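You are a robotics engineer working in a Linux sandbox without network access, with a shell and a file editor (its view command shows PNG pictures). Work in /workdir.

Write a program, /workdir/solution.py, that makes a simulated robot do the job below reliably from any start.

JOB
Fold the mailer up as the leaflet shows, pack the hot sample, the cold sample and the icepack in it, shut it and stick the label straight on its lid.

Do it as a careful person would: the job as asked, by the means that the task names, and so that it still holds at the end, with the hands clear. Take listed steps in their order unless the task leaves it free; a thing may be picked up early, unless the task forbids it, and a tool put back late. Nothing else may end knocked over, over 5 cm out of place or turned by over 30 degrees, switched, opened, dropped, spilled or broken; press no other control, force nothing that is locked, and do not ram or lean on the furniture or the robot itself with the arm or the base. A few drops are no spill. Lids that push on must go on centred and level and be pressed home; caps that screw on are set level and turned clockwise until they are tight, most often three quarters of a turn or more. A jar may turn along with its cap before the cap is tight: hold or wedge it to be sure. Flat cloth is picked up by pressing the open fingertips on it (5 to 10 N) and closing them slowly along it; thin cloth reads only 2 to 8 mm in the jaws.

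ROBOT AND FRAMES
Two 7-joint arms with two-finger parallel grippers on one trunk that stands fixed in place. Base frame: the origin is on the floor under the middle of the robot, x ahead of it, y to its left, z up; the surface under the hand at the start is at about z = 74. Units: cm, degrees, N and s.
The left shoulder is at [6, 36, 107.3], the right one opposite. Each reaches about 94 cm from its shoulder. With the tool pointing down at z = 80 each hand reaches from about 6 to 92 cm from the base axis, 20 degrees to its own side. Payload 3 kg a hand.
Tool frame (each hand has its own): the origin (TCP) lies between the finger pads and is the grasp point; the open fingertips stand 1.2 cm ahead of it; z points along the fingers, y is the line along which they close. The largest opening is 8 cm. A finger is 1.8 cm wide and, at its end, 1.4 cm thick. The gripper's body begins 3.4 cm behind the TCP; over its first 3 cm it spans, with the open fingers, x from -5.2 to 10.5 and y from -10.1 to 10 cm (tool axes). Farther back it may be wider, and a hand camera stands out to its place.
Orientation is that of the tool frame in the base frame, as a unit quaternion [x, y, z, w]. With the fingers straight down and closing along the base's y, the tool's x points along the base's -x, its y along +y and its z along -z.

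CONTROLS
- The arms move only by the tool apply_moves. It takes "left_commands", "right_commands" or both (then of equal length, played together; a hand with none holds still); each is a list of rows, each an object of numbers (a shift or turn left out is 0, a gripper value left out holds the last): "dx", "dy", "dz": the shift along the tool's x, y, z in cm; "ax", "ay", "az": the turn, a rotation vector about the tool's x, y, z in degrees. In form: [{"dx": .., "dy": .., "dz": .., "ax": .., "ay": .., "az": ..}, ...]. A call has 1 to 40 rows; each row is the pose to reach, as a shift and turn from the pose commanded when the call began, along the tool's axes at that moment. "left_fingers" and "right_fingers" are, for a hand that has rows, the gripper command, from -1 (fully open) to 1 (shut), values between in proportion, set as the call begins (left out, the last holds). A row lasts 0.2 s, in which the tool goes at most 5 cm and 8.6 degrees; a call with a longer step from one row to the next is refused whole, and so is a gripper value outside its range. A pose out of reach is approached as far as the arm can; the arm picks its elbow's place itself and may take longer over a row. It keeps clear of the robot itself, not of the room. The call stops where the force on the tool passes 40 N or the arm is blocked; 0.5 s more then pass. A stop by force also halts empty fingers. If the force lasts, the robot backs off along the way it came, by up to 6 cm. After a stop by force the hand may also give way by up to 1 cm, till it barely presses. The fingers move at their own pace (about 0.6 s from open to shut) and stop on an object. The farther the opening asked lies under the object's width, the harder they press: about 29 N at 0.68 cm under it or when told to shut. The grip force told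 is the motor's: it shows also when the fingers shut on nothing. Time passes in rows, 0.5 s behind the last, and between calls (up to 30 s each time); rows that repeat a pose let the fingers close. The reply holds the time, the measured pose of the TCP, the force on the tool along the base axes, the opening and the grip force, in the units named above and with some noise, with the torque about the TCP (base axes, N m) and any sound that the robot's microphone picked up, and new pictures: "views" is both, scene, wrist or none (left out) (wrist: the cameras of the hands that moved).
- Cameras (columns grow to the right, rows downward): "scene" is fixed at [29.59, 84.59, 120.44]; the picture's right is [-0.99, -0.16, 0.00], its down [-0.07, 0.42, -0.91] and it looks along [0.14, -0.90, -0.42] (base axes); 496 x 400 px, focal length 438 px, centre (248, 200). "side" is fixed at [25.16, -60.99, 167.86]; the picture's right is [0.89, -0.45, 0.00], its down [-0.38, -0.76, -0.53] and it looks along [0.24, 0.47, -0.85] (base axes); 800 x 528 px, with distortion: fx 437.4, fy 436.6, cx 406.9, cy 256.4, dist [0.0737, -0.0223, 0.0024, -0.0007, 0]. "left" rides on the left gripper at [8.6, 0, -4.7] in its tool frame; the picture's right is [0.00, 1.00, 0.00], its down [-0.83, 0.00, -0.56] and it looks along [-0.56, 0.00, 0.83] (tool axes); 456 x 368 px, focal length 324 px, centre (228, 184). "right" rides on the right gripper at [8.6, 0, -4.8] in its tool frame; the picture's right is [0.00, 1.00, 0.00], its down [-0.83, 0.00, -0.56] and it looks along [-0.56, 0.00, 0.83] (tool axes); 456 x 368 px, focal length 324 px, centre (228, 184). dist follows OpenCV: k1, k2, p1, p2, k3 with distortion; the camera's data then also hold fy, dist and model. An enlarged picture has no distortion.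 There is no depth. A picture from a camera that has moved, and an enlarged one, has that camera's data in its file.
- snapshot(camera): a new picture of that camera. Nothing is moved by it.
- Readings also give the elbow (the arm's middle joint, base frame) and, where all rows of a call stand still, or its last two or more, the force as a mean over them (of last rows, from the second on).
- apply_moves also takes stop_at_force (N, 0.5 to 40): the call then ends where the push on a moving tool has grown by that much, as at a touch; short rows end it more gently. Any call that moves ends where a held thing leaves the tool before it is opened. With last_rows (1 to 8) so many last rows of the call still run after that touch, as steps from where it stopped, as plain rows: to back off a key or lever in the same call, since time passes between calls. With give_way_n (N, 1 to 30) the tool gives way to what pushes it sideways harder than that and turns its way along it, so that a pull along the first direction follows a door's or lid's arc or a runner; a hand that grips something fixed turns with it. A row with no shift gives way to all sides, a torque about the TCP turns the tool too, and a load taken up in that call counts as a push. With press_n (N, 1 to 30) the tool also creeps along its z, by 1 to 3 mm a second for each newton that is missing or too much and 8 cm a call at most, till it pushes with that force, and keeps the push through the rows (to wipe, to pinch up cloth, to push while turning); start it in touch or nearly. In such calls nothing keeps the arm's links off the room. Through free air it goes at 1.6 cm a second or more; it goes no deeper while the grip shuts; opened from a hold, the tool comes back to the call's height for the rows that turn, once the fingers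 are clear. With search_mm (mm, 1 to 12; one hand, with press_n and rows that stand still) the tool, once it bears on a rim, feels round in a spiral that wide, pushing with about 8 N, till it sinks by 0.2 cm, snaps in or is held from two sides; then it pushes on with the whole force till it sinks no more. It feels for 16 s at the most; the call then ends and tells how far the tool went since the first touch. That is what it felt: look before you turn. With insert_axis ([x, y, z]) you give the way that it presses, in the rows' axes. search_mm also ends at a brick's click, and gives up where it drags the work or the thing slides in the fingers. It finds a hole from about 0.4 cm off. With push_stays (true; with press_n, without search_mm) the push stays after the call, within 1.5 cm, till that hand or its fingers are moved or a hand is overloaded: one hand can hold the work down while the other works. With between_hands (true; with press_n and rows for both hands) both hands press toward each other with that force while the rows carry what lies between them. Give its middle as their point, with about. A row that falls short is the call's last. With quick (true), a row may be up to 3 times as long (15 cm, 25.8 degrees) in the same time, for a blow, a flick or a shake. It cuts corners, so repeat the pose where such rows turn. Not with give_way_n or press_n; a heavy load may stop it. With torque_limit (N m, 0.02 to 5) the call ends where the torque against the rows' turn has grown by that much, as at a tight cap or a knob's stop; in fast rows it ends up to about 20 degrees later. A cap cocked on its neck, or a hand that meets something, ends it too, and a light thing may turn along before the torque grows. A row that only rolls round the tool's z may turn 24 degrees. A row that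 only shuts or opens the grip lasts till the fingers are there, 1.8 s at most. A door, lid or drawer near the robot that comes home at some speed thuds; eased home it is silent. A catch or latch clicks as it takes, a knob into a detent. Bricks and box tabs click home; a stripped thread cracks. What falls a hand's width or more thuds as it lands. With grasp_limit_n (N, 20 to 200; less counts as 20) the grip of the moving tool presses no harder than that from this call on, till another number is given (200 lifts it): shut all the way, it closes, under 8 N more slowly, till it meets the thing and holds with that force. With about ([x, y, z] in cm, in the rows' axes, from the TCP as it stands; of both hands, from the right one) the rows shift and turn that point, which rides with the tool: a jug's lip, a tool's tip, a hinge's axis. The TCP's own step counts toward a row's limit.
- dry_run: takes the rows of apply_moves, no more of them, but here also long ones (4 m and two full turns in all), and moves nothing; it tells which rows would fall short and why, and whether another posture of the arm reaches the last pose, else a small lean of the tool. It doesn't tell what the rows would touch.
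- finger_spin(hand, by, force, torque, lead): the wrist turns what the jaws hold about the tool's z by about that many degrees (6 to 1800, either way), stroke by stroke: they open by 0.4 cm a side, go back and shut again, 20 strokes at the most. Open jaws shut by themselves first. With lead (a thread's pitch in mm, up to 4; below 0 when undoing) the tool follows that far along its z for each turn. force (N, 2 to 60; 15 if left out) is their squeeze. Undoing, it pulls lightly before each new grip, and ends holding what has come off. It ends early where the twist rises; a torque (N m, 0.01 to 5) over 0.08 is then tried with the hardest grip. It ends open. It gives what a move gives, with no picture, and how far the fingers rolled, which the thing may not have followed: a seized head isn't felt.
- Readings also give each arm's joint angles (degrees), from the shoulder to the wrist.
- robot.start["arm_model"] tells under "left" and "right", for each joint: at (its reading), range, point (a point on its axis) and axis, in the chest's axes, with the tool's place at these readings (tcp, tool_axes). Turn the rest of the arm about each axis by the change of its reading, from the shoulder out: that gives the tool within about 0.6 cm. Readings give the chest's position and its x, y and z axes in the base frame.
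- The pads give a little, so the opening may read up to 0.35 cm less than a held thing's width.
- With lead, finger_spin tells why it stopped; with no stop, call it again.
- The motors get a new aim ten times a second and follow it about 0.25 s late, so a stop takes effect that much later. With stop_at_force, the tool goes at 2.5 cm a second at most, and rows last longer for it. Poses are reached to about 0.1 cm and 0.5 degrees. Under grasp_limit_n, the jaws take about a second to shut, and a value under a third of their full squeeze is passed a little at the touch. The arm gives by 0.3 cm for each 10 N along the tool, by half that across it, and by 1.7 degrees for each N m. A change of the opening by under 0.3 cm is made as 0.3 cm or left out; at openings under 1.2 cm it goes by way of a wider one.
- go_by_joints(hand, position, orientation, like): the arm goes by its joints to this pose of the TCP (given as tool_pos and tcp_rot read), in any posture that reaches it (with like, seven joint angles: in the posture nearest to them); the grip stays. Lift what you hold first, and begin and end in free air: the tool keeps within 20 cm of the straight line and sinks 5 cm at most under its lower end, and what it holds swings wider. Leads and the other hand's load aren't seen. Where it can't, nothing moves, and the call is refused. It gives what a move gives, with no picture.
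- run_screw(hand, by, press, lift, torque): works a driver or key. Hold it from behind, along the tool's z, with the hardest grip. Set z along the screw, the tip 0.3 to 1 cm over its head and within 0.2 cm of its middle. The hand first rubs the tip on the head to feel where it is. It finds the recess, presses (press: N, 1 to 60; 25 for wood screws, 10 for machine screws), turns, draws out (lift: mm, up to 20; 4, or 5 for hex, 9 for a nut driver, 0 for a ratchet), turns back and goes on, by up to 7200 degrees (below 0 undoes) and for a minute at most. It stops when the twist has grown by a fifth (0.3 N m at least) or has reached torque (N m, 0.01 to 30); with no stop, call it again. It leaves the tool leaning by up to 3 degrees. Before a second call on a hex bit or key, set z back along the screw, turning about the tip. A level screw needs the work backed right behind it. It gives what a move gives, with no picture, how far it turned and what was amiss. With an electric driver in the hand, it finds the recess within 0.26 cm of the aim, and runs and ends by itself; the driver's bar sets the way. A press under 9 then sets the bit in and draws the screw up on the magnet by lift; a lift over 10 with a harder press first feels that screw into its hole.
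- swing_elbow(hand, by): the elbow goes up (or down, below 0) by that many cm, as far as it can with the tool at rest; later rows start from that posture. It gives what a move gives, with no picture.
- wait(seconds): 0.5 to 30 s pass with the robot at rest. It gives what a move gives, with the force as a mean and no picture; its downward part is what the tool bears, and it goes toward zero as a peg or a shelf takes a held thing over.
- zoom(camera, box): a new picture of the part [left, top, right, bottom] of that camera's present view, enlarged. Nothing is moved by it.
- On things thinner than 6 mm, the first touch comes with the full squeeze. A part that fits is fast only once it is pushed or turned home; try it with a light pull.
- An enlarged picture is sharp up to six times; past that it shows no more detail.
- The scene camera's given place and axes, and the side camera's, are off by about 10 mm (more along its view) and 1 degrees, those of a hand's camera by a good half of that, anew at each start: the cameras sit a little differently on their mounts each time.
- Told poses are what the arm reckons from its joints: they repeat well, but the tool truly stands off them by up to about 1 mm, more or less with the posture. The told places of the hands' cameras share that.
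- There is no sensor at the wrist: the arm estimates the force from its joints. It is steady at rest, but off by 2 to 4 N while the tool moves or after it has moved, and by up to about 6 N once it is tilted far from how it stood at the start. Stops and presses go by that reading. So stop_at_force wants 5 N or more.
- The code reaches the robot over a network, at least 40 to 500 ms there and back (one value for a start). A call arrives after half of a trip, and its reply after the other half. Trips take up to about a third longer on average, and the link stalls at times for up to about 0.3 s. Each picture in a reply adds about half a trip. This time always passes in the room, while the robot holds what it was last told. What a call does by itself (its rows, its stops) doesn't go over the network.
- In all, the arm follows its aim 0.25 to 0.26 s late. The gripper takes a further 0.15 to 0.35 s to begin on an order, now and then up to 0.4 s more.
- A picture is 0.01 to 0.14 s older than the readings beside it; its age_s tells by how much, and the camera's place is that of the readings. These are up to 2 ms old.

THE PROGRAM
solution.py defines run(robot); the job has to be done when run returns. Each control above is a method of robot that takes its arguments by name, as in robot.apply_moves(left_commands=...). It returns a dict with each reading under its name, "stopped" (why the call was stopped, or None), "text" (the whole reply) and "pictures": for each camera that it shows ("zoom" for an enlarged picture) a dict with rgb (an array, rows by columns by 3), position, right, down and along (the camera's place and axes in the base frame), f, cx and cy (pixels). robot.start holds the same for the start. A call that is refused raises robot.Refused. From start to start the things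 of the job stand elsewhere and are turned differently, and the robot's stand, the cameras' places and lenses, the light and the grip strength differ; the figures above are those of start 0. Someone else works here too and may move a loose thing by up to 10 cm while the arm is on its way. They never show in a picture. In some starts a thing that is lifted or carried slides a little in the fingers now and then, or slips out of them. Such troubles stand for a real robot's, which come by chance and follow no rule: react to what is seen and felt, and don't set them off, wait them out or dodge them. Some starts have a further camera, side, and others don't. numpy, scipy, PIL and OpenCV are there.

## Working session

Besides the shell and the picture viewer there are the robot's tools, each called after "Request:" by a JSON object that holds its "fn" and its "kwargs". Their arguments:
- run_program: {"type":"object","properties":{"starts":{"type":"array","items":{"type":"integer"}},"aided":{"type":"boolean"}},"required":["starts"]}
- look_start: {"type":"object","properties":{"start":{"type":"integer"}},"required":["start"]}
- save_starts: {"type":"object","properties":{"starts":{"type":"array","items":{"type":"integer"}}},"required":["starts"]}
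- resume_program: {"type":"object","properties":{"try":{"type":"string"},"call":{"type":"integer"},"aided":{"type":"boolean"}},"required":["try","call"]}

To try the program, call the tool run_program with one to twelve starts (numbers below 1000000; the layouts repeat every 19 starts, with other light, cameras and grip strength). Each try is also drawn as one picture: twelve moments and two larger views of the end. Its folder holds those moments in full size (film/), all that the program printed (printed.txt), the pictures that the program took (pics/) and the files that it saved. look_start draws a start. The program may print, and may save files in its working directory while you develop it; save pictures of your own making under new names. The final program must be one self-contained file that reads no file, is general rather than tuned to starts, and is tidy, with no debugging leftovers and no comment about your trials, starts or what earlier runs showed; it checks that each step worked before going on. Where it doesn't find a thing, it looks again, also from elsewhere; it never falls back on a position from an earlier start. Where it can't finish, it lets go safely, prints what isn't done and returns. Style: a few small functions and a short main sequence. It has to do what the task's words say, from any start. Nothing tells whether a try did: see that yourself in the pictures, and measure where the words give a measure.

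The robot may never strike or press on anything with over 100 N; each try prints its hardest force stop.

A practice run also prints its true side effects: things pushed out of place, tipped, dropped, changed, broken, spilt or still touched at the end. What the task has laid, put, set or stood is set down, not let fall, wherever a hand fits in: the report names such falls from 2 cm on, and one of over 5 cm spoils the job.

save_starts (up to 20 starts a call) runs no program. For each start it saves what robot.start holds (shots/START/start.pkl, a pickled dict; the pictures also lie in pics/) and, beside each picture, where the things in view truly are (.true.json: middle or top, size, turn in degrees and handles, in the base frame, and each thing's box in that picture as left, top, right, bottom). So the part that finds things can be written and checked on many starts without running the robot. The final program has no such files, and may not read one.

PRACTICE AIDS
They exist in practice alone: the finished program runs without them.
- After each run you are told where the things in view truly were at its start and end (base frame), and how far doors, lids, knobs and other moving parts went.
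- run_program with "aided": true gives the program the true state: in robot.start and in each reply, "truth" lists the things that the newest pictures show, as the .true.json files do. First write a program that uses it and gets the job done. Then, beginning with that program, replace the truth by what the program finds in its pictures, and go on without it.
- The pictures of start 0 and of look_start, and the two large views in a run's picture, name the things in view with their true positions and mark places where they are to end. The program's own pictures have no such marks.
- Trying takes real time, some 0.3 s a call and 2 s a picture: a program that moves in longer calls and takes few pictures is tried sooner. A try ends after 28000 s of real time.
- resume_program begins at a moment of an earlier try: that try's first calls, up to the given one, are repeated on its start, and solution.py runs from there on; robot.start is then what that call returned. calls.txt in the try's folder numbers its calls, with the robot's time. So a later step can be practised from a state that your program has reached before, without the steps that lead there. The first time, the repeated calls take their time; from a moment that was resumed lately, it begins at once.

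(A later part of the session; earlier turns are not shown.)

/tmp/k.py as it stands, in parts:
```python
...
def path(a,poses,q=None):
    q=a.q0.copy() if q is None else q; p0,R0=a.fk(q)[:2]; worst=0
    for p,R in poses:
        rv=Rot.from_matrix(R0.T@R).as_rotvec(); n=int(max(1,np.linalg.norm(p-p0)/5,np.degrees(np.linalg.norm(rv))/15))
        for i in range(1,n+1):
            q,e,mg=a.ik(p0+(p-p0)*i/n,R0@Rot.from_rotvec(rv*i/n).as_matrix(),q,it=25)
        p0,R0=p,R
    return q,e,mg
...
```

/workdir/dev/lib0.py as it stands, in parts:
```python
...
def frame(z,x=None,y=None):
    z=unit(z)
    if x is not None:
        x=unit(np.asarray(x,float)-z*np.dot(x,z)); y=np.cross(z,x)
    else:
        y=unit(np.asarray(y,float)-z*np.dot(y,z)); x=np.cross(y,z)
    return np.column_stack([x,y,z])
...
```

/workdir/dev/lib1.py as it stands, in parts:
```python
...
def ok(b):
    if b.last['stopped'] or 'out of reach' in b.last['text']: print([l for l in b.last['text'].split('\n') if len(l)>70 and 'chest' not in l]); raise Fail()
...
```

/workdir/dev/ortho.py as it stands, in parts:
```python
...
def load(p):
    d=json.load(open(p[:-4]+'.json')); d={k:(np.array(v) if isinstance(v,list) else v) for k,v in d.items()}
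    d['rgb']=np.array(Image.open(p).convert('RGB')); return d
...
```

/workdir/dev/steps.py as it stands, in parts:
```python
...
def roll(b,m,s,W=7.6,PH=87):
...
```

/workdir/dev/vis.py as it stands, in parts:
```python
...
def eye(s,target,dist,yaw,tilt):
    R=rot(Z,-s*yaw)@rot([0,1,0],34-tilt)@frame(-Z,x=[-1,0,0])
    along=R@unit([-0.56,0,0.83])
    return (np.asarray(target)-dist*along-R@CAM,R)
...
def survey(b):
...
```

View /tmp/a.jpg

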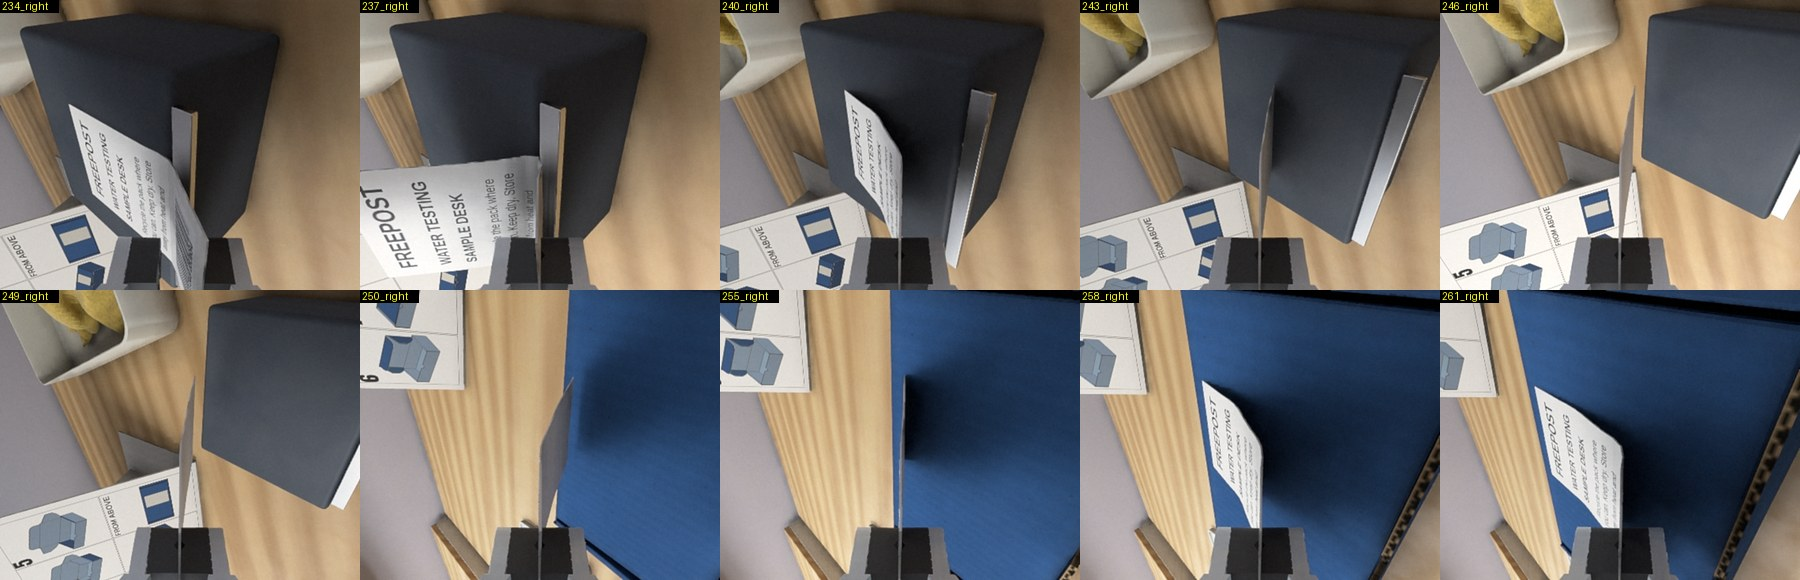

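```bash
mkdir -p /workdir/dev/src; cd /workdir/dev/src; cat > p1.py <<'E'
"""Fold the mailer, pack the two samples and the icepack, shut it and stick the label on its lid.

Lengths are in cm, angles in degrees. A side is +1 (left) or -1 (right), for the hands and for the mailer's halves.
The mailer's frame lies under the middle of its floor: u points from the front wall to the lid, v to the left, w up.
"""
import re

import cv2
import numpy as np
from scipy.ndimage import distance_transform_edt, gaussian_filter, map_coordinates
from scipy.optimize import least_squares
from scipy.spatial.transform import Rotation

LEFT, RIGHT = 1, -1
HAND = {LEFT: "left", RIGHT: "right"}
X, Y, UP = np.eye(3)
TABLE = 74.0
TRIES = 4

# The mailer: card thickness, height of the creases in it, half sizes of the floor, height of the walls.
CARD, CREASE, FRONT, FLANK, WALL = 0.28, 0.14, 5.9, 10.3, 6.3
LID, LID_TOP = 11.5, 6.5
HALF_BLANK = [(-12.2, 1.05), (-12.2, 9.98), (-12, 9.98), (-11.8, 13), (-10.38, 15.5), (-6.03, 15.42), (-6.03, 16.62),
              (-5.65, 16.62), (-5.33, 23.48), (5.33, 23.48), (5.65, 16.62), (6.03, 16.62), (6.03, 15.42),
              (10.38, 15.5), (11.8, 13), (12, 9.98), (12.35, 9.2), (12.97, 10.98), (14.12, 12.36), (15.58, 13.54),
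              (17.3, 14.6), (21.12, 14.6), (23.02, 9.2), (23.75, 9.2), (23.75, 8.75), (27.63, 8.75), (28.76, 8.1),
              (29.35, 6.96)]
BLANK = np.array(HALF_BLANK + [(u, -v) for u, v in HALF_BLANK[::-1]])

# The gripper: how far the tips stand ahead of the tool point, and a finger's half width and thickness.
TIP, FINGER_X, FINGER_Y = 1.2, 0.875, 1.4
SHUT, OPEN = 0.0, 8.0

# Arm postures with the elbow high, for the camera turned to the robot, outwards, and for reaching in from the side.
PLAIN = [25, -15, 0, 150, 0, 40, 25]
CAMERA_OUT = [24, -4, -8, 149, 0, 35, -73]
SIDEWAYS = [41, 15, -25, 139, 86, 53, 36]


class Trouble(Exception):
    """A step has gone wrong."""


class Missed(Trouble):
    """A step has gone wrong in such a way that it can be begun again."""


# ---------------------------------------------------------------------------------------------------------- geometry

def rotation(axis, angle):
    return Rotation.from_rotvec(np.radians(angle) * np.asarray(axis)).as_matrix()


def ray(angle):
    return np.array([np.cos(np.radians(angle)), np.sin(np.radians(angle))])


def rectangle(u0, u1, v0, v1):
    return np.array([(u0, v0), (u0, v1), (u1, v1), (u1, v0)], float)


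class Frame:
    """A place with three axes u, v, w: that of a thing, a camera or a tool."""

    def __init__(self, origin, axes):
        self.origin, self.axes = np.asarray(origin, float), axes
        self.u, self.v, self.w = axes.T
        self.x, self.y = self.origin[:2]
        self.heading = np.degrees(np.arctan2(self.u[1], self.u[0]))

    def at(self, u, v, w):
        return self.origin + self.axes @ (u, v, w)

    def spread(self, points):
        """Points (u, v) of this frame's plane, in the base frame."""
        return self.origin + points @ self.axes[:, :2].T

    def local(self, point):
        return (point - self.origin) @ self.axes

    def shifted(self, u=0.0, v=0.0, w=0.0):
        return Frame(self.at(u, v, w), self.axes)

    def moved(self, offset):
        return Frame(self.origin + offset, self.axes)

    def turned(self, axis, angle, pivot):
        turn = rotation(axis, angle)
        return Frame(pivot + turn @ (self.origin - pivot), turn @ self.axes)

    def way_to(self, other):
        """The shift and the rotation vector that lead to the other frame, in this frame's axes."""
        return self.local(other.origin), Rotation.from_matrix(self.axes.T @ other.axes).as_rotvec(degrees=True)

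    def apart(self, other):
        return [np.linalg.norm(part) for part in self.way_to(other)]

    def towards(self, other, share):
        shift, turn = self.way_to(other)
        return Frame(self.at(*share * shift), self.axes @ rotation(turn, share))

    def tool(self, side, yaw=0.0, out=0.0, back=0.0):
        """Axes of a tool pointing down, its camera turned outwards by yaw, leaning outwards and back."""
        down = np.column_stack([-self.u, self.v, -self.w])
        return rotation(self.v, -back) @ rotation(self.u, -side * out) @ rotation(self.w, -side * yaw) @ down


def lying(x, y, heading=0.0, z=TABLE):
    return Frame((x, y, z), rotation(UP, heading))


def touching(point, axes, spot=(0, 0, TIP)):
    """The tool pose that brings a spot of the tool to a point."""
    return Frame(point - axes @ spot, axes)


def viewing(side, target, distance, yaw=0.0, tilt=0.0):
    """The tool pose from which its camera looks at a target, tilted from straight down."""
    axes = lying(0, 0).tool(side, yaw) @ rotation(Y, 34 - tilt)
    return touching(np.asarray(target), axes, (8.6 - 0.56 * distance, 0, -4.7 + 0.83 * distance))


# -------------------------------------------------------------------------------------------------------------- arms

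class Arms:
    """Moves both hands along tool poses given in the base frame."""

    def __init__(self, robot):
        self.robot, self.reading, self.clicks = robot, robot.start, 0
        self.aim = {side: self.pose(side) for side in HAND}
        self.mount = {side: np.zeros(6) for side in HAND}

    def pose(self, side):
        turn = Rotation.from_quat(self.reading[HAND[side] + "_tcp_rot"])
        return Frame(self.reading[HAND[side] + "_tool_pos"], turn.as_matrix())

    def opening(self, side):
        return self.reading[HAND[side] + "_opening"]

    def look(self, *sides):
        return [View(self.robot.snapshot(camera=HAND[side])["pictures"][HAND[side]], self.mount[side])
                for side in sides]

    def rows(self, paths, step, turn, least):
        """Cut the hands' paths into common rows of at most the given step and turn."""
        rows, last = [], self.aim
        for i in range(max(map(len, paths.values()))):
            goal = {side: path[min(i, len(path) - 1)] for side, path in paths.items()}
            ways = np.array([last[side].apart(goal[side]) for side in goal])
            count = max(least, int(np.ceil((ways / (step, turn)).max())))
            rows += [{side: last[side].towards(goal[side], (k + 1) / count) for side in goal} for k in range(count)]
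            last = goal
        return rows

    def send(self, rows, grips):
        """Play the rows; returns why they were cut short, if they were."""
        orders = {HAND[side] + "_fingers": 1 - width / 4 for side, width in grips.items()}
        for side in rows[0]:
            ways = [np.concatenate(self.aim[side].way_to(row[side])).tolist() for row in rows]
            orders[HAND[side] + "_commands"] = [dict(zip(("dx", "dy", "dz", "ax", "ay", "az"), way)) for way in ways]
        return self.note(self.robot.apply_moves(**orders), rows[-1])

    def note(self, reading, aims):
        self.reading = reading
        self.clicks += "".join(re.findall("heard.*", reading["text"])).count("click")
        cut = reading["stopped"] or ("a pose was out of reach" if "out of reach" in reading["text"] else None)
        self.aim.update({side: self.pose(side) for side in HAND} if cut else aims)
        return cut

    def move(self, paths, grips=None, step=4.0, turn=8.0, rows=1, carrying=False):
        """Lead hands along their paths together. Card that springs from the fingers is no reason to stop."""
        plan = self.rows(paths, step, turn, rows)
        while plan:
            resting = dict(self.aim)
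            cut = self.send(plan[:40], {side: float(width) for side, width in (grips or {}).items()})
            if not cut:
                plan = plan[40:]
            elif "held thing" not in cut:
                raise Trouble(cut)
            elif carrying:
                raise Missed("it slipped from the fingers")
            else:
                left = plan[int(re.search(r"row (\d+)|$", cut)[1] or 0):] or plan[-1:]
                plan = self.rows({side: [row.get(side, resting[side]) for row in left] for side in HAND}, 4, 8, 1)

    def go(self, side, *poses, grip=None, **options):
        self.move({side: poses}, None if grip is None else {side: grip}, **options)

    def both(self, path, grip=None, **options):
        grips = None if grip is None else dict.fromkeys(HAND, grip)
        self.move({side: path(side) for side in HAND}, grips, **options)

    def grip(self, width, *sides):
        self.move({side: [self.aim[side]] for side in sides}, dict.fromkeys(sides, width), rows=4)

    def pinch(self, *sides, failure=Trouble):
        """Shut the fingers and make sure that one sheet of card is between them."""
        self.grip(SHUT, *sides)
        if not all(0.15 < self.opening(side) < 0.6 for side in sides):
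            raise failure("the fingers did not get hold of the card")

    def regroup(self, side, pose, posture):
        """Go to a pose in free air, in a posture that leaves the joints room for what follows."""
        reading = self.robot.go_by_joints(hand=HAND[side], position=pose.origin.tolist(), like=posture,
                                          orientation=Rotation.from_matrix(pose.axes).as_quat().tolist())
        cut = self.note(reading, {side: pose})
        if cut:
            raise Trouble(cut)

    def withdraw(self):
        """Let go of everything and lift both hands clear."""
        def way_out(side):
            back = self.aim[side].shifted(w=-3)
            return [self.aim[side]] * 2 + [back, back.moved(max(0, TABLE + 14 - back.origin[2]) * UP)]
        self.move({side: way_out(side) for side in HAND}, {side: min(self.opening(side) + 1.5, OPEN) for side in HAND})


E
cat > p2.py <<'E'
# ------------------------------------------------------------------------------------------------------------ vision

def excess(rgb, more, less):
    return (rgb[..., more] - rgb[..., less]) / (rgb.sum(-1) + 30)


def wood(rgb):
    return excess(rgb, 0, 2) > 0.06


def card(rgb):
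    return excess(rgb, 2, 0) > 0.12


def red(rgb):
    return excess(rgb, 0, 1) > 0.14


def blue(rgb):
    return excess(rgb, 2, 1) > 0.08


def teal(rgb):
    return (excess(rgb, 1, 0) > 0.09) & (excess(rgb, 2, 1) < 0.05)


def white(rgb):
    return (abs(excess(rgb, 2, 0)) < 0.06) & (rgb.min(-1) > 120)


class Thing:
    """What is known of a thing beforehand: coloured patches on its top, the height of that top, and its width."""

    def __init__(self, name, colour, patches, top, width=None):
        self.name, self.colour, self.patches, self.top, self.width = name, colour, patches, top, width


BAND_AND_CAP = [rectangle(-3.35, 1.65, 0.25, 1.6), rectangle(2.4, 4.0, -0.8, 0.8)]
MAILER = Thing("mailer", card, [BLANK], TABLE + CARD)
HOT = Thing("hot sample", red, BAND_AND_CAP, TABLE + 2.05, 4.0)
COLD = Thing("cold sample", blue, BAND_AND_CAP, TABLE + 2.05, 4.0)
ICEPACK = Thing("icepack", teal, [rectangle(-4.1, 4.1, -2.2, 2.2)], TABLE + 1.6, 4.4)
LABEL = Thing("label", white, [rectangle(-5, 5, -3, 3)], TABLE + 7.5)


class View:
    """A hand camera's picture, with the correction (shift and turn) of that camera's mount."""

    def __init__(self, picture, mount):
        self.picture, self.mount = picture, mount
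        self.rgb = gaussian_filter(np.asarray(picture["rgb"], np.float32), (0.7, 0.7, 0))

    def camera(self):
        told = Frame(self.picture["position"], np.column_stack([self.picture[k] for k in ("right", "down", "along")]))
        return Frame(told.at(*self.mount[:3]), told.axes @ rotation(self.mount[3:], 1))

    def project(self, points):
        seen = self.camera().local(points)
        centre = np.array([self.picture["cx"], self.picture["cy"]]) - 0.5
        return centre + self.picture["f"] * seen[..., :2] / np.maximum(seen[..., 2:], 0.01)

    def read(self, pixels):
        """The colours at these pixels; not a number outside the picture."""
        where = [pixels[..., 1], pixels[..., 0]]
        return np.stack([map_coordinates(self.rgb[..., c], where, order=1, cval=np.nan) for c in range(3)], -1)


def votes(views, colour, points):
    """For each point, from 1 where all views that show it see this colour there, to -1 where none does."""
    seen = np.array([view.read(view.project(points)) for view in views])
    shown = np.isfinite(seen[..., 0]).sum(0)
    return ((2 * colour(seen).sum(0) - shown) / np.maximum(shown, 1)).astype(np.float32)


def grid(xs, ys, z):
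    return np.stack(np.broadcast_arrays(xs[:, None], ys[None, :], z), -1)


def stencil(patches, heading, cell, radius):
    """Weights that add up to 1/2 on the patches and to -1/2 on a rim around them."""
    inside = np.zeros((2 * radius + 1,) * 2, np.uint8)
    for patch in patches:
        corners = radius + lying(0, 0, heading).spread(patch)[:, 1::-1] / cell
        cv2.fillPoly(inside, [np.round(16 * corners).astype(np.int32)], 1, shift=4)
    rim = cv2.dilate(inside, np.ones((3, 3), np.uint8), iterations=radius // 10) - inside
    return (inside / inside.sum() - rim / rim.sum()).astype(np.float32) / 2


def find(views, thing, near, reach, turn=180.0, top=None):
    """Where a thing's patches fit the pictures best, and how well (1 is perfect)."""
    size = 1.2 * np.linalg.norm(np.vstack(thing.patches), axis=1).max()
    top = top or thing.top
    for radius, notch in ((25, 6), (100, 1)):
        cell = size / radius
        span = cell * np.arange(-(int(reach / cell) + radius), int(reach / cell) + radius + 1)
        seen, fits = votes(views, thing.colour, grid(near.x + span, near.y + span, top)), []
        for heading in near.heading + notch * np.arange(-(turn // notch), turn // notch + 1):
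            match = cv2.matchTemplate(seen, stencil(thing.patches, heading, cell, radius), cv2.TM_CCORR)
            i, j = np.unravel_index(match.argmax(), match.shape)
            fits.append((match[i, j], near.x + span[i + radius], near.y + span[j + radius], heading))
        quality, *place = max(fits)
        near, reach, turn = lying(*place, top), 3 * cell, notch
    return near, quality


def along(outline, gap=0.6):
    """Points along the edges of a closed outline that runs clockwise, and its outward normals there."""
    points, normals = [], []
    for a, b in zip(outline, np.roll(outline, -1, 0)):
        length = np.linalg.norm(b - a)
        for share in np.linspace(0.4 / length, 1 - 0.4 / length, int(length / gap) if length > 1.2 else 0):
            points.append(a + share * (b - a))
            normals.append((a[1] - b[1], b[0] - a[0]) / length)
    return np.array(points), np.array(normals)


def card_edges(view, points, normals, reach):
    """Where card gives way to wood near these points: which were found, their pixels, the normals in the picture."""
    pixels = view.project(points)
    tangent = view.project(points + 0.1 * np.cross(normals, UP)) - pixels
    across = tangent[:, ::-1] * (1, -1) / np.linalg.norm(tangent, axis=1)[:, None]
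    across *= np.sign((across * (view.project(points + 0.1 * normals) - pixels)).sum(1))[:, None]
    steps = np.arange(-reach - 3, reach + 3.01, 0.5)
    line = view.read(pixels[:, None] + steps[:, None] * across[:, None])
    tint = line[..., 2] - line[..., 0]
    drop = np.nan_to_num(tint[:, 4:-8] - tint[:, 8:-4]) * card(line[:, :-12]) * wood(line[:, 12:])
    best = drop.argmax(1).clip(1, drop.shape[1] - 2)
    before, peak, after = (drop[np.arange(len(best)), best + k] for k in (-1, 0, 1))
    found = (peak > 20) & (peak >= before) & (peak >= after)
    shift = steps[best + 6] + 0.25 * (before - after) / np.minimum(before - 2 * peak + after, -1e-6)
    return found, pixels + shift[:, None] * across, across


def silhouette(view, box, edge, height):
    """Points and normals of an edge as the camera sees it: the top of walls that face away, else their foot."""
    points, normals = box.spread(edge[0]), box.spread(edge[1]) - box.origin
    facing = ((view.camera().origin - points) * normals).sum(1) > 0
    return points + np.where(facing, CREASE, height)[:, None] * UP, normals


def fit_edge(views, box, edge, height, reaches, mounts=()):
    """Fit the mailer's place, and any given camera mounts, to its edge; also tells the least share that a view saw."""
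    def placed(x):
        for i, mount in enumerate(mounts):
            mount[:] = x[3 + 6 * i:9 + 6 * i]
        return [silhouette(view, lying(*x[:3]), edge, height) for view in views]

    def misfit(x):
        gaps = [((view.project(points) - pixels) * across).sum(1)[found]
                for view, (points, _), (found, pixels, across) in zip(views, placed(x), seen)]
        return np.concatenate(gaps + [1.2 * x[3:], 0.05 * (x[:3] - start[:3])])

    x = start = np.concatenate([(box.x, box.y, box.heading), *mounts])
    for reach in reaches:
        seen = [card_edges(view, *shape, reach) for view, shape in zip(views, placed(x))]
        x = least_squares(misfit, x, loss="cauchy", f_scale=0.15 * reach).x
    shown = [np.isfinite(view.read(view.project(points))[:, 0]).sum() for view, (points, _) in zip(views, placed(x))]
    return lying(*x[:3]), min(found.sum() / max(count, 10) for (found, _, _), count in zip(seen, shown))


E
cat > /tmp/tv.py <<'E'
import pickle,time
exec(open('dev/src/p1.py').read()); exec(open('dev/src/p2.py').read())
np.set_printoptions(precision=2,suppress=True,linewidth=200)
def err(f,t,add=0,per=360): return np.array([f.x-t['centre'][0],f.y-t['centre'][1],(f.heading-t['yaw']-add+per/2)%per-per/2])
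for s in [0,1,2,3,4,5,7,9,11,12]:
    D=pickle.load(open(f'runs/094_start{s}/survey.pkl','rb')); T=D['truth']
    mt={'left':np.zeros(6),'right':np.zeros(6)}
    V=[View(D['pics'][k][h],mt[h]) for k in (0,1,2) for h in mt]
    t=time.time(); b,q=find(V[:2],MAILER,lying(47,0),35); t1=time.time()-t
    b2,sh=fit_edge(V[:4],b,along(BLANK),CARD,(20,10,4,3),list(mt.values()))
    print(s,'blank',err(b,T['mailer'],90),round(float(q),2),err(b2,T['mailer'],90),round(sh,2),round(t1,1),round(time.time()-t,1),end=' | ')
    f,q=find([V[5]],LABEL,lying(50,-42),25,90); print('label',err(f,T['label'],90,180),round(float(q),2),'no label',round(float(find([V[4]],LABEL,lying(50,30),25,90)[1]),2))
    for th in (HOT,COLD,ICEPACK):
        t=time.time(); f,q=find([V[0]],th,lying(50,25),35); t=time.time()-t; g,r=find([V[4]],th,f,12); _,n=find([V[1]],th,lying(50,-30),25)
        print('     ',th.name[:3],err(f,T[th.name],0,180),round(float(q),2),err(g,T[th.name],0,180),round(float(r),2),'no',round(float(n),2),round(t,1),end='')
    print()
E
cd /workdir; python3 /tmp/tv.py
```

```text
0 blank [-0.76  0.58  0.  ] 0.86 [-0.18  0.02 -0.61] 0.93 0.1 0.5 | label [0.01 0.2  0.  ] 0.94 no label 0.55
      hot [-0.27 -0.11  0.  ] 0.35 [-0.07 -0.01  3.  ] 0.53 no 0.15 0.2      col [ 38.93 -26.68  16.  ] 0.47 [ 26.4  -39.21  22.  ] 0.0 no 0.4 0.2      ice [-0.12 -0.14  0.  ] 0.74 [-0.12 -0.08  1.  ] 0.77 no 0.13 0.2
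1 blank [-0.6  -0.08 -1.  ] 0.84 [ 0.09  0.05 -0.26] 0.78 0.1 0.4 | label [0.05 0.01 0.  ] 0.94 no label 0.57
      hot [-0.04 -0.14 -1.  ] 0.41 [0.11 0.   0.  ] 0.58 no 0.15 0.2      col [  4.73 -13.85  80.  ] 0.42 [ 16.04 -11.55  30.  ] 0.42 no 0.38 0.2      ice [-0.03 -0.03  0.  ] 0.84 [0.02 0.08 0.  ] 0.83 no 0.08 0.1
2 blank [-0.52 -0.12 -1.  ] 0.94 [-0.07 -0.04 -0.47] 0.92 0.1 0.4 | label [-0.08 -0.02  0.  ] 0.93 no label 0.52
      hot [-0.25 -0.13  1.  ] 0.38 [-0.15 -0.08  2.  ] 0.55 no 0.15 0.2      col [ 37.84 -29.26 -11.  ] 0.44 [ 25.3  -41.79  -5.  ] 0.0 no 0.56 0.2      ice [-0.12 -0.17  0.  ] 0.76 [-0.12 -0.17  0.  ] 0.78 no 0.12 0.2
3 blank [ 0.26 -0.45  1.  ] 0.91 [-0.13 -0.05  0.43] 0.8 0.1 0.3 | label [-0.14 -0.    0.  ] 0.96 no label 0.56
      hot [-0.24 -0.16  2.  ] 0.34 [-0.1  -0.11  3.  ] 0.53 no 0.15 0.2      col [ 22.77 -33.08 -84.  ] 0.39 [ 13.91 -21.58  70.  ] 0.32 no 0.39 0.2      ice [-0.17 -0.16  1.  ] 0.77 [-0.12 -0.1   0.  ] 0.8 no 0.13 0.2
4 blank [0.57 0.39 0.  ] 0.94 [-0.01 -0.11 -0.33] 0.97 0.1 0.4 | label [-0.22  0.11  0.  ] 0.95 no label 0.57
      hot [-0.06 -0.35  0.  ] 0.45 [ 0.04 -0.01  2.  ] 0.57 no 0.15 0.2      col [-0.16 -0.26  0.  ] 0.45 [-0.01 -0.02  0.  ] 0.61 no 0.56 0.2      ice [-0.11 -0.19 -1.  ] 0.83 [-0.05  0.03  0.  ] 0.82 no 0.02 0.1
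5 blank [-0.61 -0.24  0.  ] 0.89 [-0.15  0.26  0.22] 0.56 0.1 0.4 | label [0.26 0.13 0.  ] 0.93 no label 0.57
      hot [-0.73 -0.34  0.  ] 0.39 [-0.05 -0.3   3.  ] 0.59 no 0.15 0.2      col [-0.68 -0.44 -1.  ] 0.5 [-0.14 -0.3   0.  ] 0.63 no 0.39 0.2      ice [-0.74 -0.58  1.  ] 0.73 [-0.18 -0.35  1.  ] 0.74 no 0.17 0.2
7 blank [0.31 0.14 0.  ] 0.92 [0.08 0.09 0.59] 0.84 0.1 0.3 | label [0.12 0.01 1.  ] 0.93 no label 0.56
      hot [-0.4  -0.18  4.  ] 0.45 [-0.25 -0.09  1.  ] 0.57 no 0.15 0.2      col [-0.3  -0.17  1.  ] 0.4 [-0.21 -0.02 -1.  ] 0.56 no 0.43 0.2      ice [-0.3   0.01  1.  ] 0.77 [-0.18  0.07  0.  ] 0.81 no 0.07 0.2
9 blank [-0.28  0.21 -1.  ] 0.9 [ 0.01 -0.09 -0.86] 0.96 0.1 0.4 | label [-0.29 -0.05 -1.  ] 0.92 no label 0.56
      hot [ 0.06 -0.42  4.  ] 0.49 [ 0.15 -0.03 -1.  ] 0.62 no 0.15 0.2      col [ 27.75 -25.53  44.  ] 0.61 [ 17.77 -20.54  67.  ] 0.16 no 0.39 0.2      ice [ 0.09 -0.2  -1.  ] 0.83 [ 0.04  0.08 -1.  ] 0.84 no 0.11 0.2
11 blank [-0.37  0.4   1.  ] 0.86 [-0.02  0.27  1.87] 0.74 0.1 0.5 | label [ 0.31 -0.2   2.  ] 0.94 no label 0.57
      hot [-1.48 -0.25  0.  ] 0.46 [-0.6  -0.78  2.  ] 0.61 no 0.16 0.2      col [ 16.13 -43.29  13.  ] 0.43 [  3.6  -55.82  19.  ] 0.0 no 0.4 0.2      ice [-1.47  0.29 -1.  ] 0.77 [-0.58 -0.21  2.  ] 0.83 no 0.08 0.1
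12 blank [-1.06  0.17 -2.  ] 0.85 [-0.08  0.16  0.31] 0.7 0.1 0.5 | label [-0.26 -0.05  0.  ] 0.96 no label 0.54
      hot [-0.66 -0.28 -1.  ] 0.43 [-0.47 -0.53  1.  ] 0.58 no 0.15 0.2      col [ 10.74 -25.04 -21.  ] 0.48 [ -0.66 -19.26  46.  ] 0.37 no 0.39 0.2      ice [-0.7   0.04  0.  ] 0.83 [-0.47 -0.18 -0.  ] 0.84 no 0.11 0.2
```

```bash
cd /workdir; python3 - <<'E'
p='dev/src/p2.py'; s=open(p).read()
s=s.replace('''def stencil(patches, heading, cell, radius):
    """Weights that add up to 1/2 on the patches and to -1/2 on a rim around them."""
    inside = np.zeros((2 * radius + 1,) * 2, np.uint8)
    for patch in patches:
        corners = radius + lying(0, 0, heading).spread(patch)[:, 1::-1] / cell
        cv2.fillPoly(inside, [np.round(16 * corners).astype(np.int32)], 1, shift=4)
''','''def stencil(patch, heading, cell, radius):
    """Weights that add up to 1/2 on the patch and to -1/2 on a rim around it."""
    corners = radius + lying(0, 0, heading).spread(patch)[:, 1::-1] / cell
    inside = cv2.fillPoly(np.zeros((2 * radius + 1,) * 2, np.uint8), [np.int32(16 * corners)], 1, shift=4)
''')
s=s.replace('''            match = cv2.matchTemplate(seen, stencil(thing.patches, heading, cell, radius), cv2.TM_CCORR)
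''','''            match = np.prod([cv2.matchTemplate(seen, stencil(patch, heading, cell, radius), cv2.TM_CCORR).clip(0)
                             for patch in thing.patches], 0) ** (1 / len(thing.patches))
''')
s=s.replace("for radius, notch in ((25, 6), (100, 1)):","for radius, notch in ((30, 5), (100, 1)):")
open(p,'w').write(s)
E
python3 /tmp/tv.py | grep hot
```

```text
      hot [-0.27 -0.06  0.  ] 0.39 [-0.05  0.05  3.  ] 0.58 no 0.13 0.6      col [ 39.06 -28.86  33.  ] 0.41 [ 26.66 -41.26  38.  ] 0.0 no 0.36 0.6      ice [-0.13 -0.12  0.  ] 0.74 [-0.08 -0.06  1.  ] 0.76 no 0.15 0.2
      hot [-0.01 -0.11  1.  ] 0.46 [0.06 0.   1.  ] 0.63 no 0.14 0.6      col [  4.68 -13.87  80.  ] 0.39 [  4.85 -13.12  80.  ] 0.4 no 0.38 0.6      ice [ 0.   -0.05  0.  ] 0.84 [0.   0.14 0.  ] 0.84 no 0.09 0.2
      hot [-0.17 -0.18  3.  ] 0.42 [-0.1  -0.06  3.  ] 0.61 no 0.13 0.6      col [-0.15 -0.16  0.  ] 0.47 [-0.15 -0.1   0.  ] 0.65 no 0.48 0.6      ice [-0.13 -0.22  0.  ] 0.76 [-0.13 -0.17  0.  ] 0.79 no 0.15 0.2
      hot [-0.18 -0.16  5.  ] 0.38 [-0.11 -0.14  3.  ] 0.58 no 0.13 0.6      col [  0.19 -19.27 -29.  ] 0.4 [  0.19 -18.31 -28.  ] 0.4 no 0.36 0.6      ice [-0.19 -0.16  0.  ] 0.77 [-0.08 -0.1  -0.  ] 0.8 no 0.14 0.2
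      hot [-0.1  -0.32  2.  ] 0.5 [ 0.06 -0.04 -0.  ] 0.62 no 0.12 0.6      col [-0.12 -0.23 -0.  ] 0.52 [-0.01 -0.02 -0.  ] 0.67 no 0.47 0.6      ice [-0.12 -0.23  0.  ] 0.83 [-0.01  0.07 -0.  ] 0.82 no 0.02 0.2
      hot [-0.55 -0.34  2.  ] 0.43 [-0.01 -0.3   3.  ] 0.64 no 0.13 0.6      col [-0.69 -0.46 -1.  ] 0.55 [-0.14 -0.25  0.  ] 0.68 no 0.36 0.6      ice [-0.65 -0.54  1.  ] 0.73 [-0.22 -0.35 -1.  ] 0.74 no 0.17 0.2
      hot [-0.43 -0.18  4.  ] 0.5 [-0.22 -0.14  1.  ] 0.62 no 0.14 0.5      col [-0.27 -0.17  1.  ] 0.43 [-0.17 -0.05 -1.  ] 0.62 no 0.4 0.7      ice [-0.3   0.01  1.  ] 0.77 [-0.17  0.07  0.  ] 0.81 no 0.08 0.2
      hot [ 0.1  -0.39  4.  ] 0.54 [ 0.06 -0.06  1.  ] 0.67 no 0.13 0.6      col [ 0.08 -0.34  1.  ] 0.53 [ 0.01 -0.01 -2.  ] 0.73 no 0.49 0.7      ice [ 0.13 -0.24 -1.  ] 0.83 [ 0.    0.08 -1.  ] 0.84 no 0.12 0.2
      hot [-1.5  -0.25 -0.  ] 0.52 [-0.58 -0.74  2.  ] 0.66 no 0.14 0.6      col [-1.44  0.08 -1.  ] 0.49 [-0.57 -0.52  2.  ] 0.69 no 0.34 0.6      ice [-1.47  0.27 -1.  ] 0.77 [-0.54 -0.23  2.  ] 0.83 no 0.11 0.2
      hot [-0.7  -0.27 -1.  ] 0.48 [-0.47 -0.48  2.  ] 0.63 no 0.13 0.5      col [-0.74 -0.2  -1.  ] 0.46 [-0.47 -0.42 -0.  ] 0.64 no 0.4 0.6      ice [-0.66  0.06 -1.  ] 0.83 [-0.42 -0.12 -0.  ] 0.83 no 0.12 0.2
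```

```bash
cd /workdir; python3 - <<'E'
p='dev/src/p2.py'; s=open(p).read()
s=s.replace('''        seen, fits = votes(views, thing.colour, grid(near.x + span, near.y + span, top)), []
''','''        seen, fits = votes(views, thing.colour, grid(near.x + span, near.y + span, top)), []
        seen = cv2.morphologyEx(seen, cv2.MORPH_CLOSE, np.ones((3, 3)), iterations=round(0.2 / cell))
''')
s=s.replace('''    return excess(rgb, 2, 1) > 0.08
''','''    return (excess(rgb, 2, 1) > 0.07) & (rgb[..., 2] > 110)
''').replace("return excess(rgb, 0, 1) > 0.14","return excess(rgb, 0, 1) > 0.12")
open(p,'w').write(s)
E
python3 /tmp/tv.py | cut -c1-200 | sed 's/blank.*|//'
```

```text
0  label [0.03 0.2  0.  ] 0.95 no label 0.52
      hot [-0.23 -0.08  0.  ] 0.46 [-0.07 -0.01  3.  ] 0.71 no 0.13 0.5      col [-0.17 -0.1  -2.  ] 0.55 [-0.12 -0.05  1.  ] 0.83 no 0.36 0.5      ice [-0.13 -0.12  0.  ] 0.78 [-0.08 -0.06  1.  ] 0.8
1  label [ 0.   -0.04  1.  ] 0.94 no label 0.53
      hot [ 0.07 -0.13 -3.  ] 0.55 [ 0.07 -0.01  1.  ] 0.78 no 0.14 0.6      col [ 0.05  0.02 -4.  ] 0.54 [0.   0.07 0.  ] 0.85 no 0.38 0.6      ice [ 0.   -0.05  0.  ] 0.91 [0.   0.14 0.  ] 0.94 no 0
2  label [-0.1   0.01  0.  ] 0.95 no label 0.57
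      hot [-0.23 -0.13  1.  ] 0.51 [-0.12 -0.06  3.  ] 0.74 no 0.13 0.6      col [-0.1 -0.1  0. ] 0.63 [-0.1 -0.1  1. ] 0.87 no 0.36 0.6      ice [-0.13 -0.22  0.  ] 0.79 [-0.13 -0.17  0.  ] 0.87 no 0
3  label [-0.17 -0.    0.  ] 0.95 no label 0.54
      hot [-0.19 -0.12  0.  ] 0.45 [-0.13 -0.11  3.  ] 0.72 no 0.13 0.6      col [-0.14 -0.    2.  ] 0.52 [-0.02 -0.    2.  ] 0.73 no 0.35 0.6      ice [-0.19 -0.16  0.  ] 0.8 [-0.08 -0.1  -0.  ] 0.86
4  label [-0.2   0.13  0.  ] 0.96 no label 0.55
      hot [-0.06 -0.32 -0.  ] 0.6 [ 0.04 -0.04 -0.  ] 0.77 no 0.12 0.6      col [-0.12 -0.23 -0.  ] 0.68 [ 0.04 -0.02 -1.  ] 0.9 no 0.36 0.6      ice [-0.12 -0.23  0.  ] 0.88 [-0.01  0.07 -0.  ] 0.9 n
5  label [0.23 0.13 0.  ] 0.92 no label 0.55
      hot [-0.7  -0.33  0.  ] 0.52 [-0.05 -0.26  3.  ] 0.78 no 0.13 0.6      col [-0.69 -0.46 -1.  ] 0.73 [-0.14 -0.25  0.  ] 0.9 no 0.36 0.6      ice [-0.65 -0.54  1.  ] 0.75 [-0.22 -0.35 -1.  ] 0.77
7  label [0.09 0.03 1.  ] 0.93 no label 0.52
      hot [-0.38 -0.17  4.  ] 0.6 [-0.22 -0.07  1.  ] 0.78 no 0.14 0.6      col [-0.27 -0.12  1.  ] 0.55 [-0.17 -0.02 -1.  ] 0.87 no 0.4 0.6      ice [-0.3   0.01  1.  ] 0.83 [-0.17  0.07  0.  ] 0.93 
9  label [-0.27 -0.01 -1.  ] 0.93 no label 0.54
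      hot [ 0.07 -0.44  4.  ] 0.64 [ 0.07 -0.06  1.  ] 0.83 no 0.13 0.6      col [ 0.08 -0.34  1.  ] 0.69 [ 0.03 -0.01 -2.  ] 0.93 no 0.36 0.6      ice [ 0.13 -0.24 -1.  ] 0.89 [ 0.02  0.08 -1.  ] 0.9
11  label [ 0.26 -0.2   2.  ] 0.95 no label 0.53
      hot [-1.5 -0.2 -0. ] 0.63 [-0.63 -0.78  3.  ] 0.81 no 0.14 0.5      col [-1.44  0.08 -1.  ] 0.69 [-0.61 -0.52  2.  ] 0.91 no 0.33 0.6      ice [-1.47  0.27 -1.  ] 0.82 [-0.54 -0.23  2.  ] 0.92 n
12  label [-0.24 -0.02  0.  ] 0.95 no label 0.59
      hot [-0.65 -0.32 -1.  ] 0.57 [-0.48 -0.48  2.  ] 0.78 no 0.13 0.6      col [-0.73 -0.17 -1.  ] 0.55 [-0.52 -0.38 -0.  ] 0.78 no 0.38 0.6      ice [-0.66  0.06 -1.  ] 0.87 [-0.42 -0.12 -0.  ] 0.9
```

```bash
cd /workdir; cat > /tmp/te.py <<'E'
import pickle,time
exec(open('dev/src/p1.py').read()); exec(open('dev/src/p2.py').read())
from scipy.stats import theilslopes
np.set_printoptions(precision=2,suppress=True,linewidth=200)
ims=[]
for r,s in [('094',s) for s in [0,1,2,3,4,5,7,9,11,12]]:
    D=pickle.load(open(f'runs/{r}_start{s}/survey.pkl','rb')); T=D['truth']
    mt={'left':np.zeros(6),'right':np.zeros(6)}
    V=[View(D['pics'][k][h],mt[h]) for k in (0,1) for h in mt]
    b,q=find(V[:2],MAILER,lying(47,0),35)
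    b,sh=fit_edge(V[:4],b,along(BLANK),CARD,(20,10,4,3),list(mt.values()))
    xs,ys=np.arange(5,90,0.25),np.arange(-60,60,0.25)
    bare=votes(V,wood,grid(xs,ys,TABLE))
    rise=(bare[4:]-bare[:-4]>1.5)[:, abs(ys)<35]; ok=rise.any(0); e=xs[rise.argmax(0)+3]
    print(s,np.percentile(e[ok],[5,25,50,75]),ok.mean().round(2),np.degrees(theilslopes(e[ok],ys[abs(ys)<35][ok])[0]).round(2))
    ims.append(((bare[::-1,::-1]+1)*127).astype(np.uint8))
cv2.imwrite('/tmp/e.png',np.vstack([np.hstack(ims[:4]),np.hstack(ims[4:8]),np.hstack(ims[8:]+ims[:2])]))
E
python3 /tmp/te.py; python3 dev/layouts.py | cut -c1-190
```

```text
0 [23.   23.25 23.25 23.25] 0.99 0.0
1 [33.25 33.25 33.5  44.38] 0.65 0.0
2 [23.25 23.25 23.25 23.25] 0.87 0.0
3 [33.25 33.25 33.25 33.75] 0.9 0.0
4 [23.   23.25 23.5  23.5 ] 0.8 0.0
5 [32.75 33.   33.25 33.25] 0.94 -0.29
7 [28.25 28.25 28.5  28.5 ] 0.72 0.0
9 [23.25 23.25 23.5  23.75] 1.0 0.49
11 [32.25 32.75 33.25 33.5 ] 0.95 -1.55
12 [32.75 33.   33.25 33.5 ] 0.84 -0.55
0: box [39.8, -4.2] psi -27 minx 23.0 tray ymin 19 at x 46 xmin 26 feeder ymax -37 x 42..58
1: box [55.2, 0.8] psi -54 minx 33.2 tray ymin 16 at x 49 xmin 39 feeder ymax -32 x 52..67
2: box [41.0, -11.1] psi -10 minx 26.7 tray ymin 20 at x 50 xmin 27 feeder ymax -38 x 43..58
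3: box [50.0, 1.9] psi -34 minx 32.6 tray ymin 26 at x 58 xmin 34 feeder ymax -26 x 54..69
4: box [41.0, 8.3] psi 29 minx 24.0 tray ymin 29 at x 60 xmin 37 feeder ymax -26 x 43..56
5: box [48.7, -4.1] psi -17 minx 33.2 tray ymin 21 at x 49 xmin 41 feeder ymax -37 x 53..70
6: box [49.0, -3.7] psi 10 minx 34.7 tray ymin 29 at x 38 xmin 36 feeder ymax -33 x 60..73
7: box [51.4, -0.5] psi 67 minx 27.9 tray ymin 28 at x 51 xmin 35 feeder ymax -26 x 53..68
8: box [41.1, 2.6] psi -26 minx 24.4 tray ymin 28 at x 62 xmin 39 feeder ymax -29 x 50..63
9: box [40.4, 1.6] psi -19 minx 24.6 tray ymin 26 at x 52 xmin 43 feeder ymax -30 x 46..58 leaflet [80.8, -0.2, 87.3] [42.0, 19.3, 26.5] -89.0
10: box [45.0, 6.6] psi -36 minx 27.0 tray ymin 29 at x 48 xmin 33 feeder ymax -28 x 51..65
11: box [52.8, -8.0] psi -3 minx 39.9 tray ymin 30 at x 73 xmin 49 feeder ymax -30 x 56..71
12: box [52.4, -16.1] psi 7 minx 38.7 tray ymin 12 at x 64 xmin 42 feeder ymax -43 x 54..70
13: box [52.7, -5.1] psi 21 minx 36.7 tray ymin 16 at x 56 xmin 41 feeder ymax -35 x 59..73
14: box [40.0, -7.4] psi -14 minx 25.0 tray ymin 13 at x 53 xmin 35 feeder ymax -37 x 49..64
15: box [43.7, 0.5] psi -21 minx 27.7 tray ymin 30 at x 54 xmin 37 feeder ymax -25 x 50..65 leaflet [87.0, 4.5, 87.3] [42.0, 19.3, 26.5] -86.0
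16: box [38.5, -7.3] psi 2 minx 25.9 tray ymin 24 at x 50 xmin 44 feeder ymax -35 x 41..57 leaflet [80.9, -15.8, 87.3] [42.0, 19.3, 26.5] -105.0
17: box [47.1, -7.4] psi 14 minx 32.1 tray ymin 17 at x 56 xmin 40 feeder ymax -32 x 50..63
18: box [53.5, -0.5] psi 38 minx 35.0 feeder ymax -30 x 59..74
```

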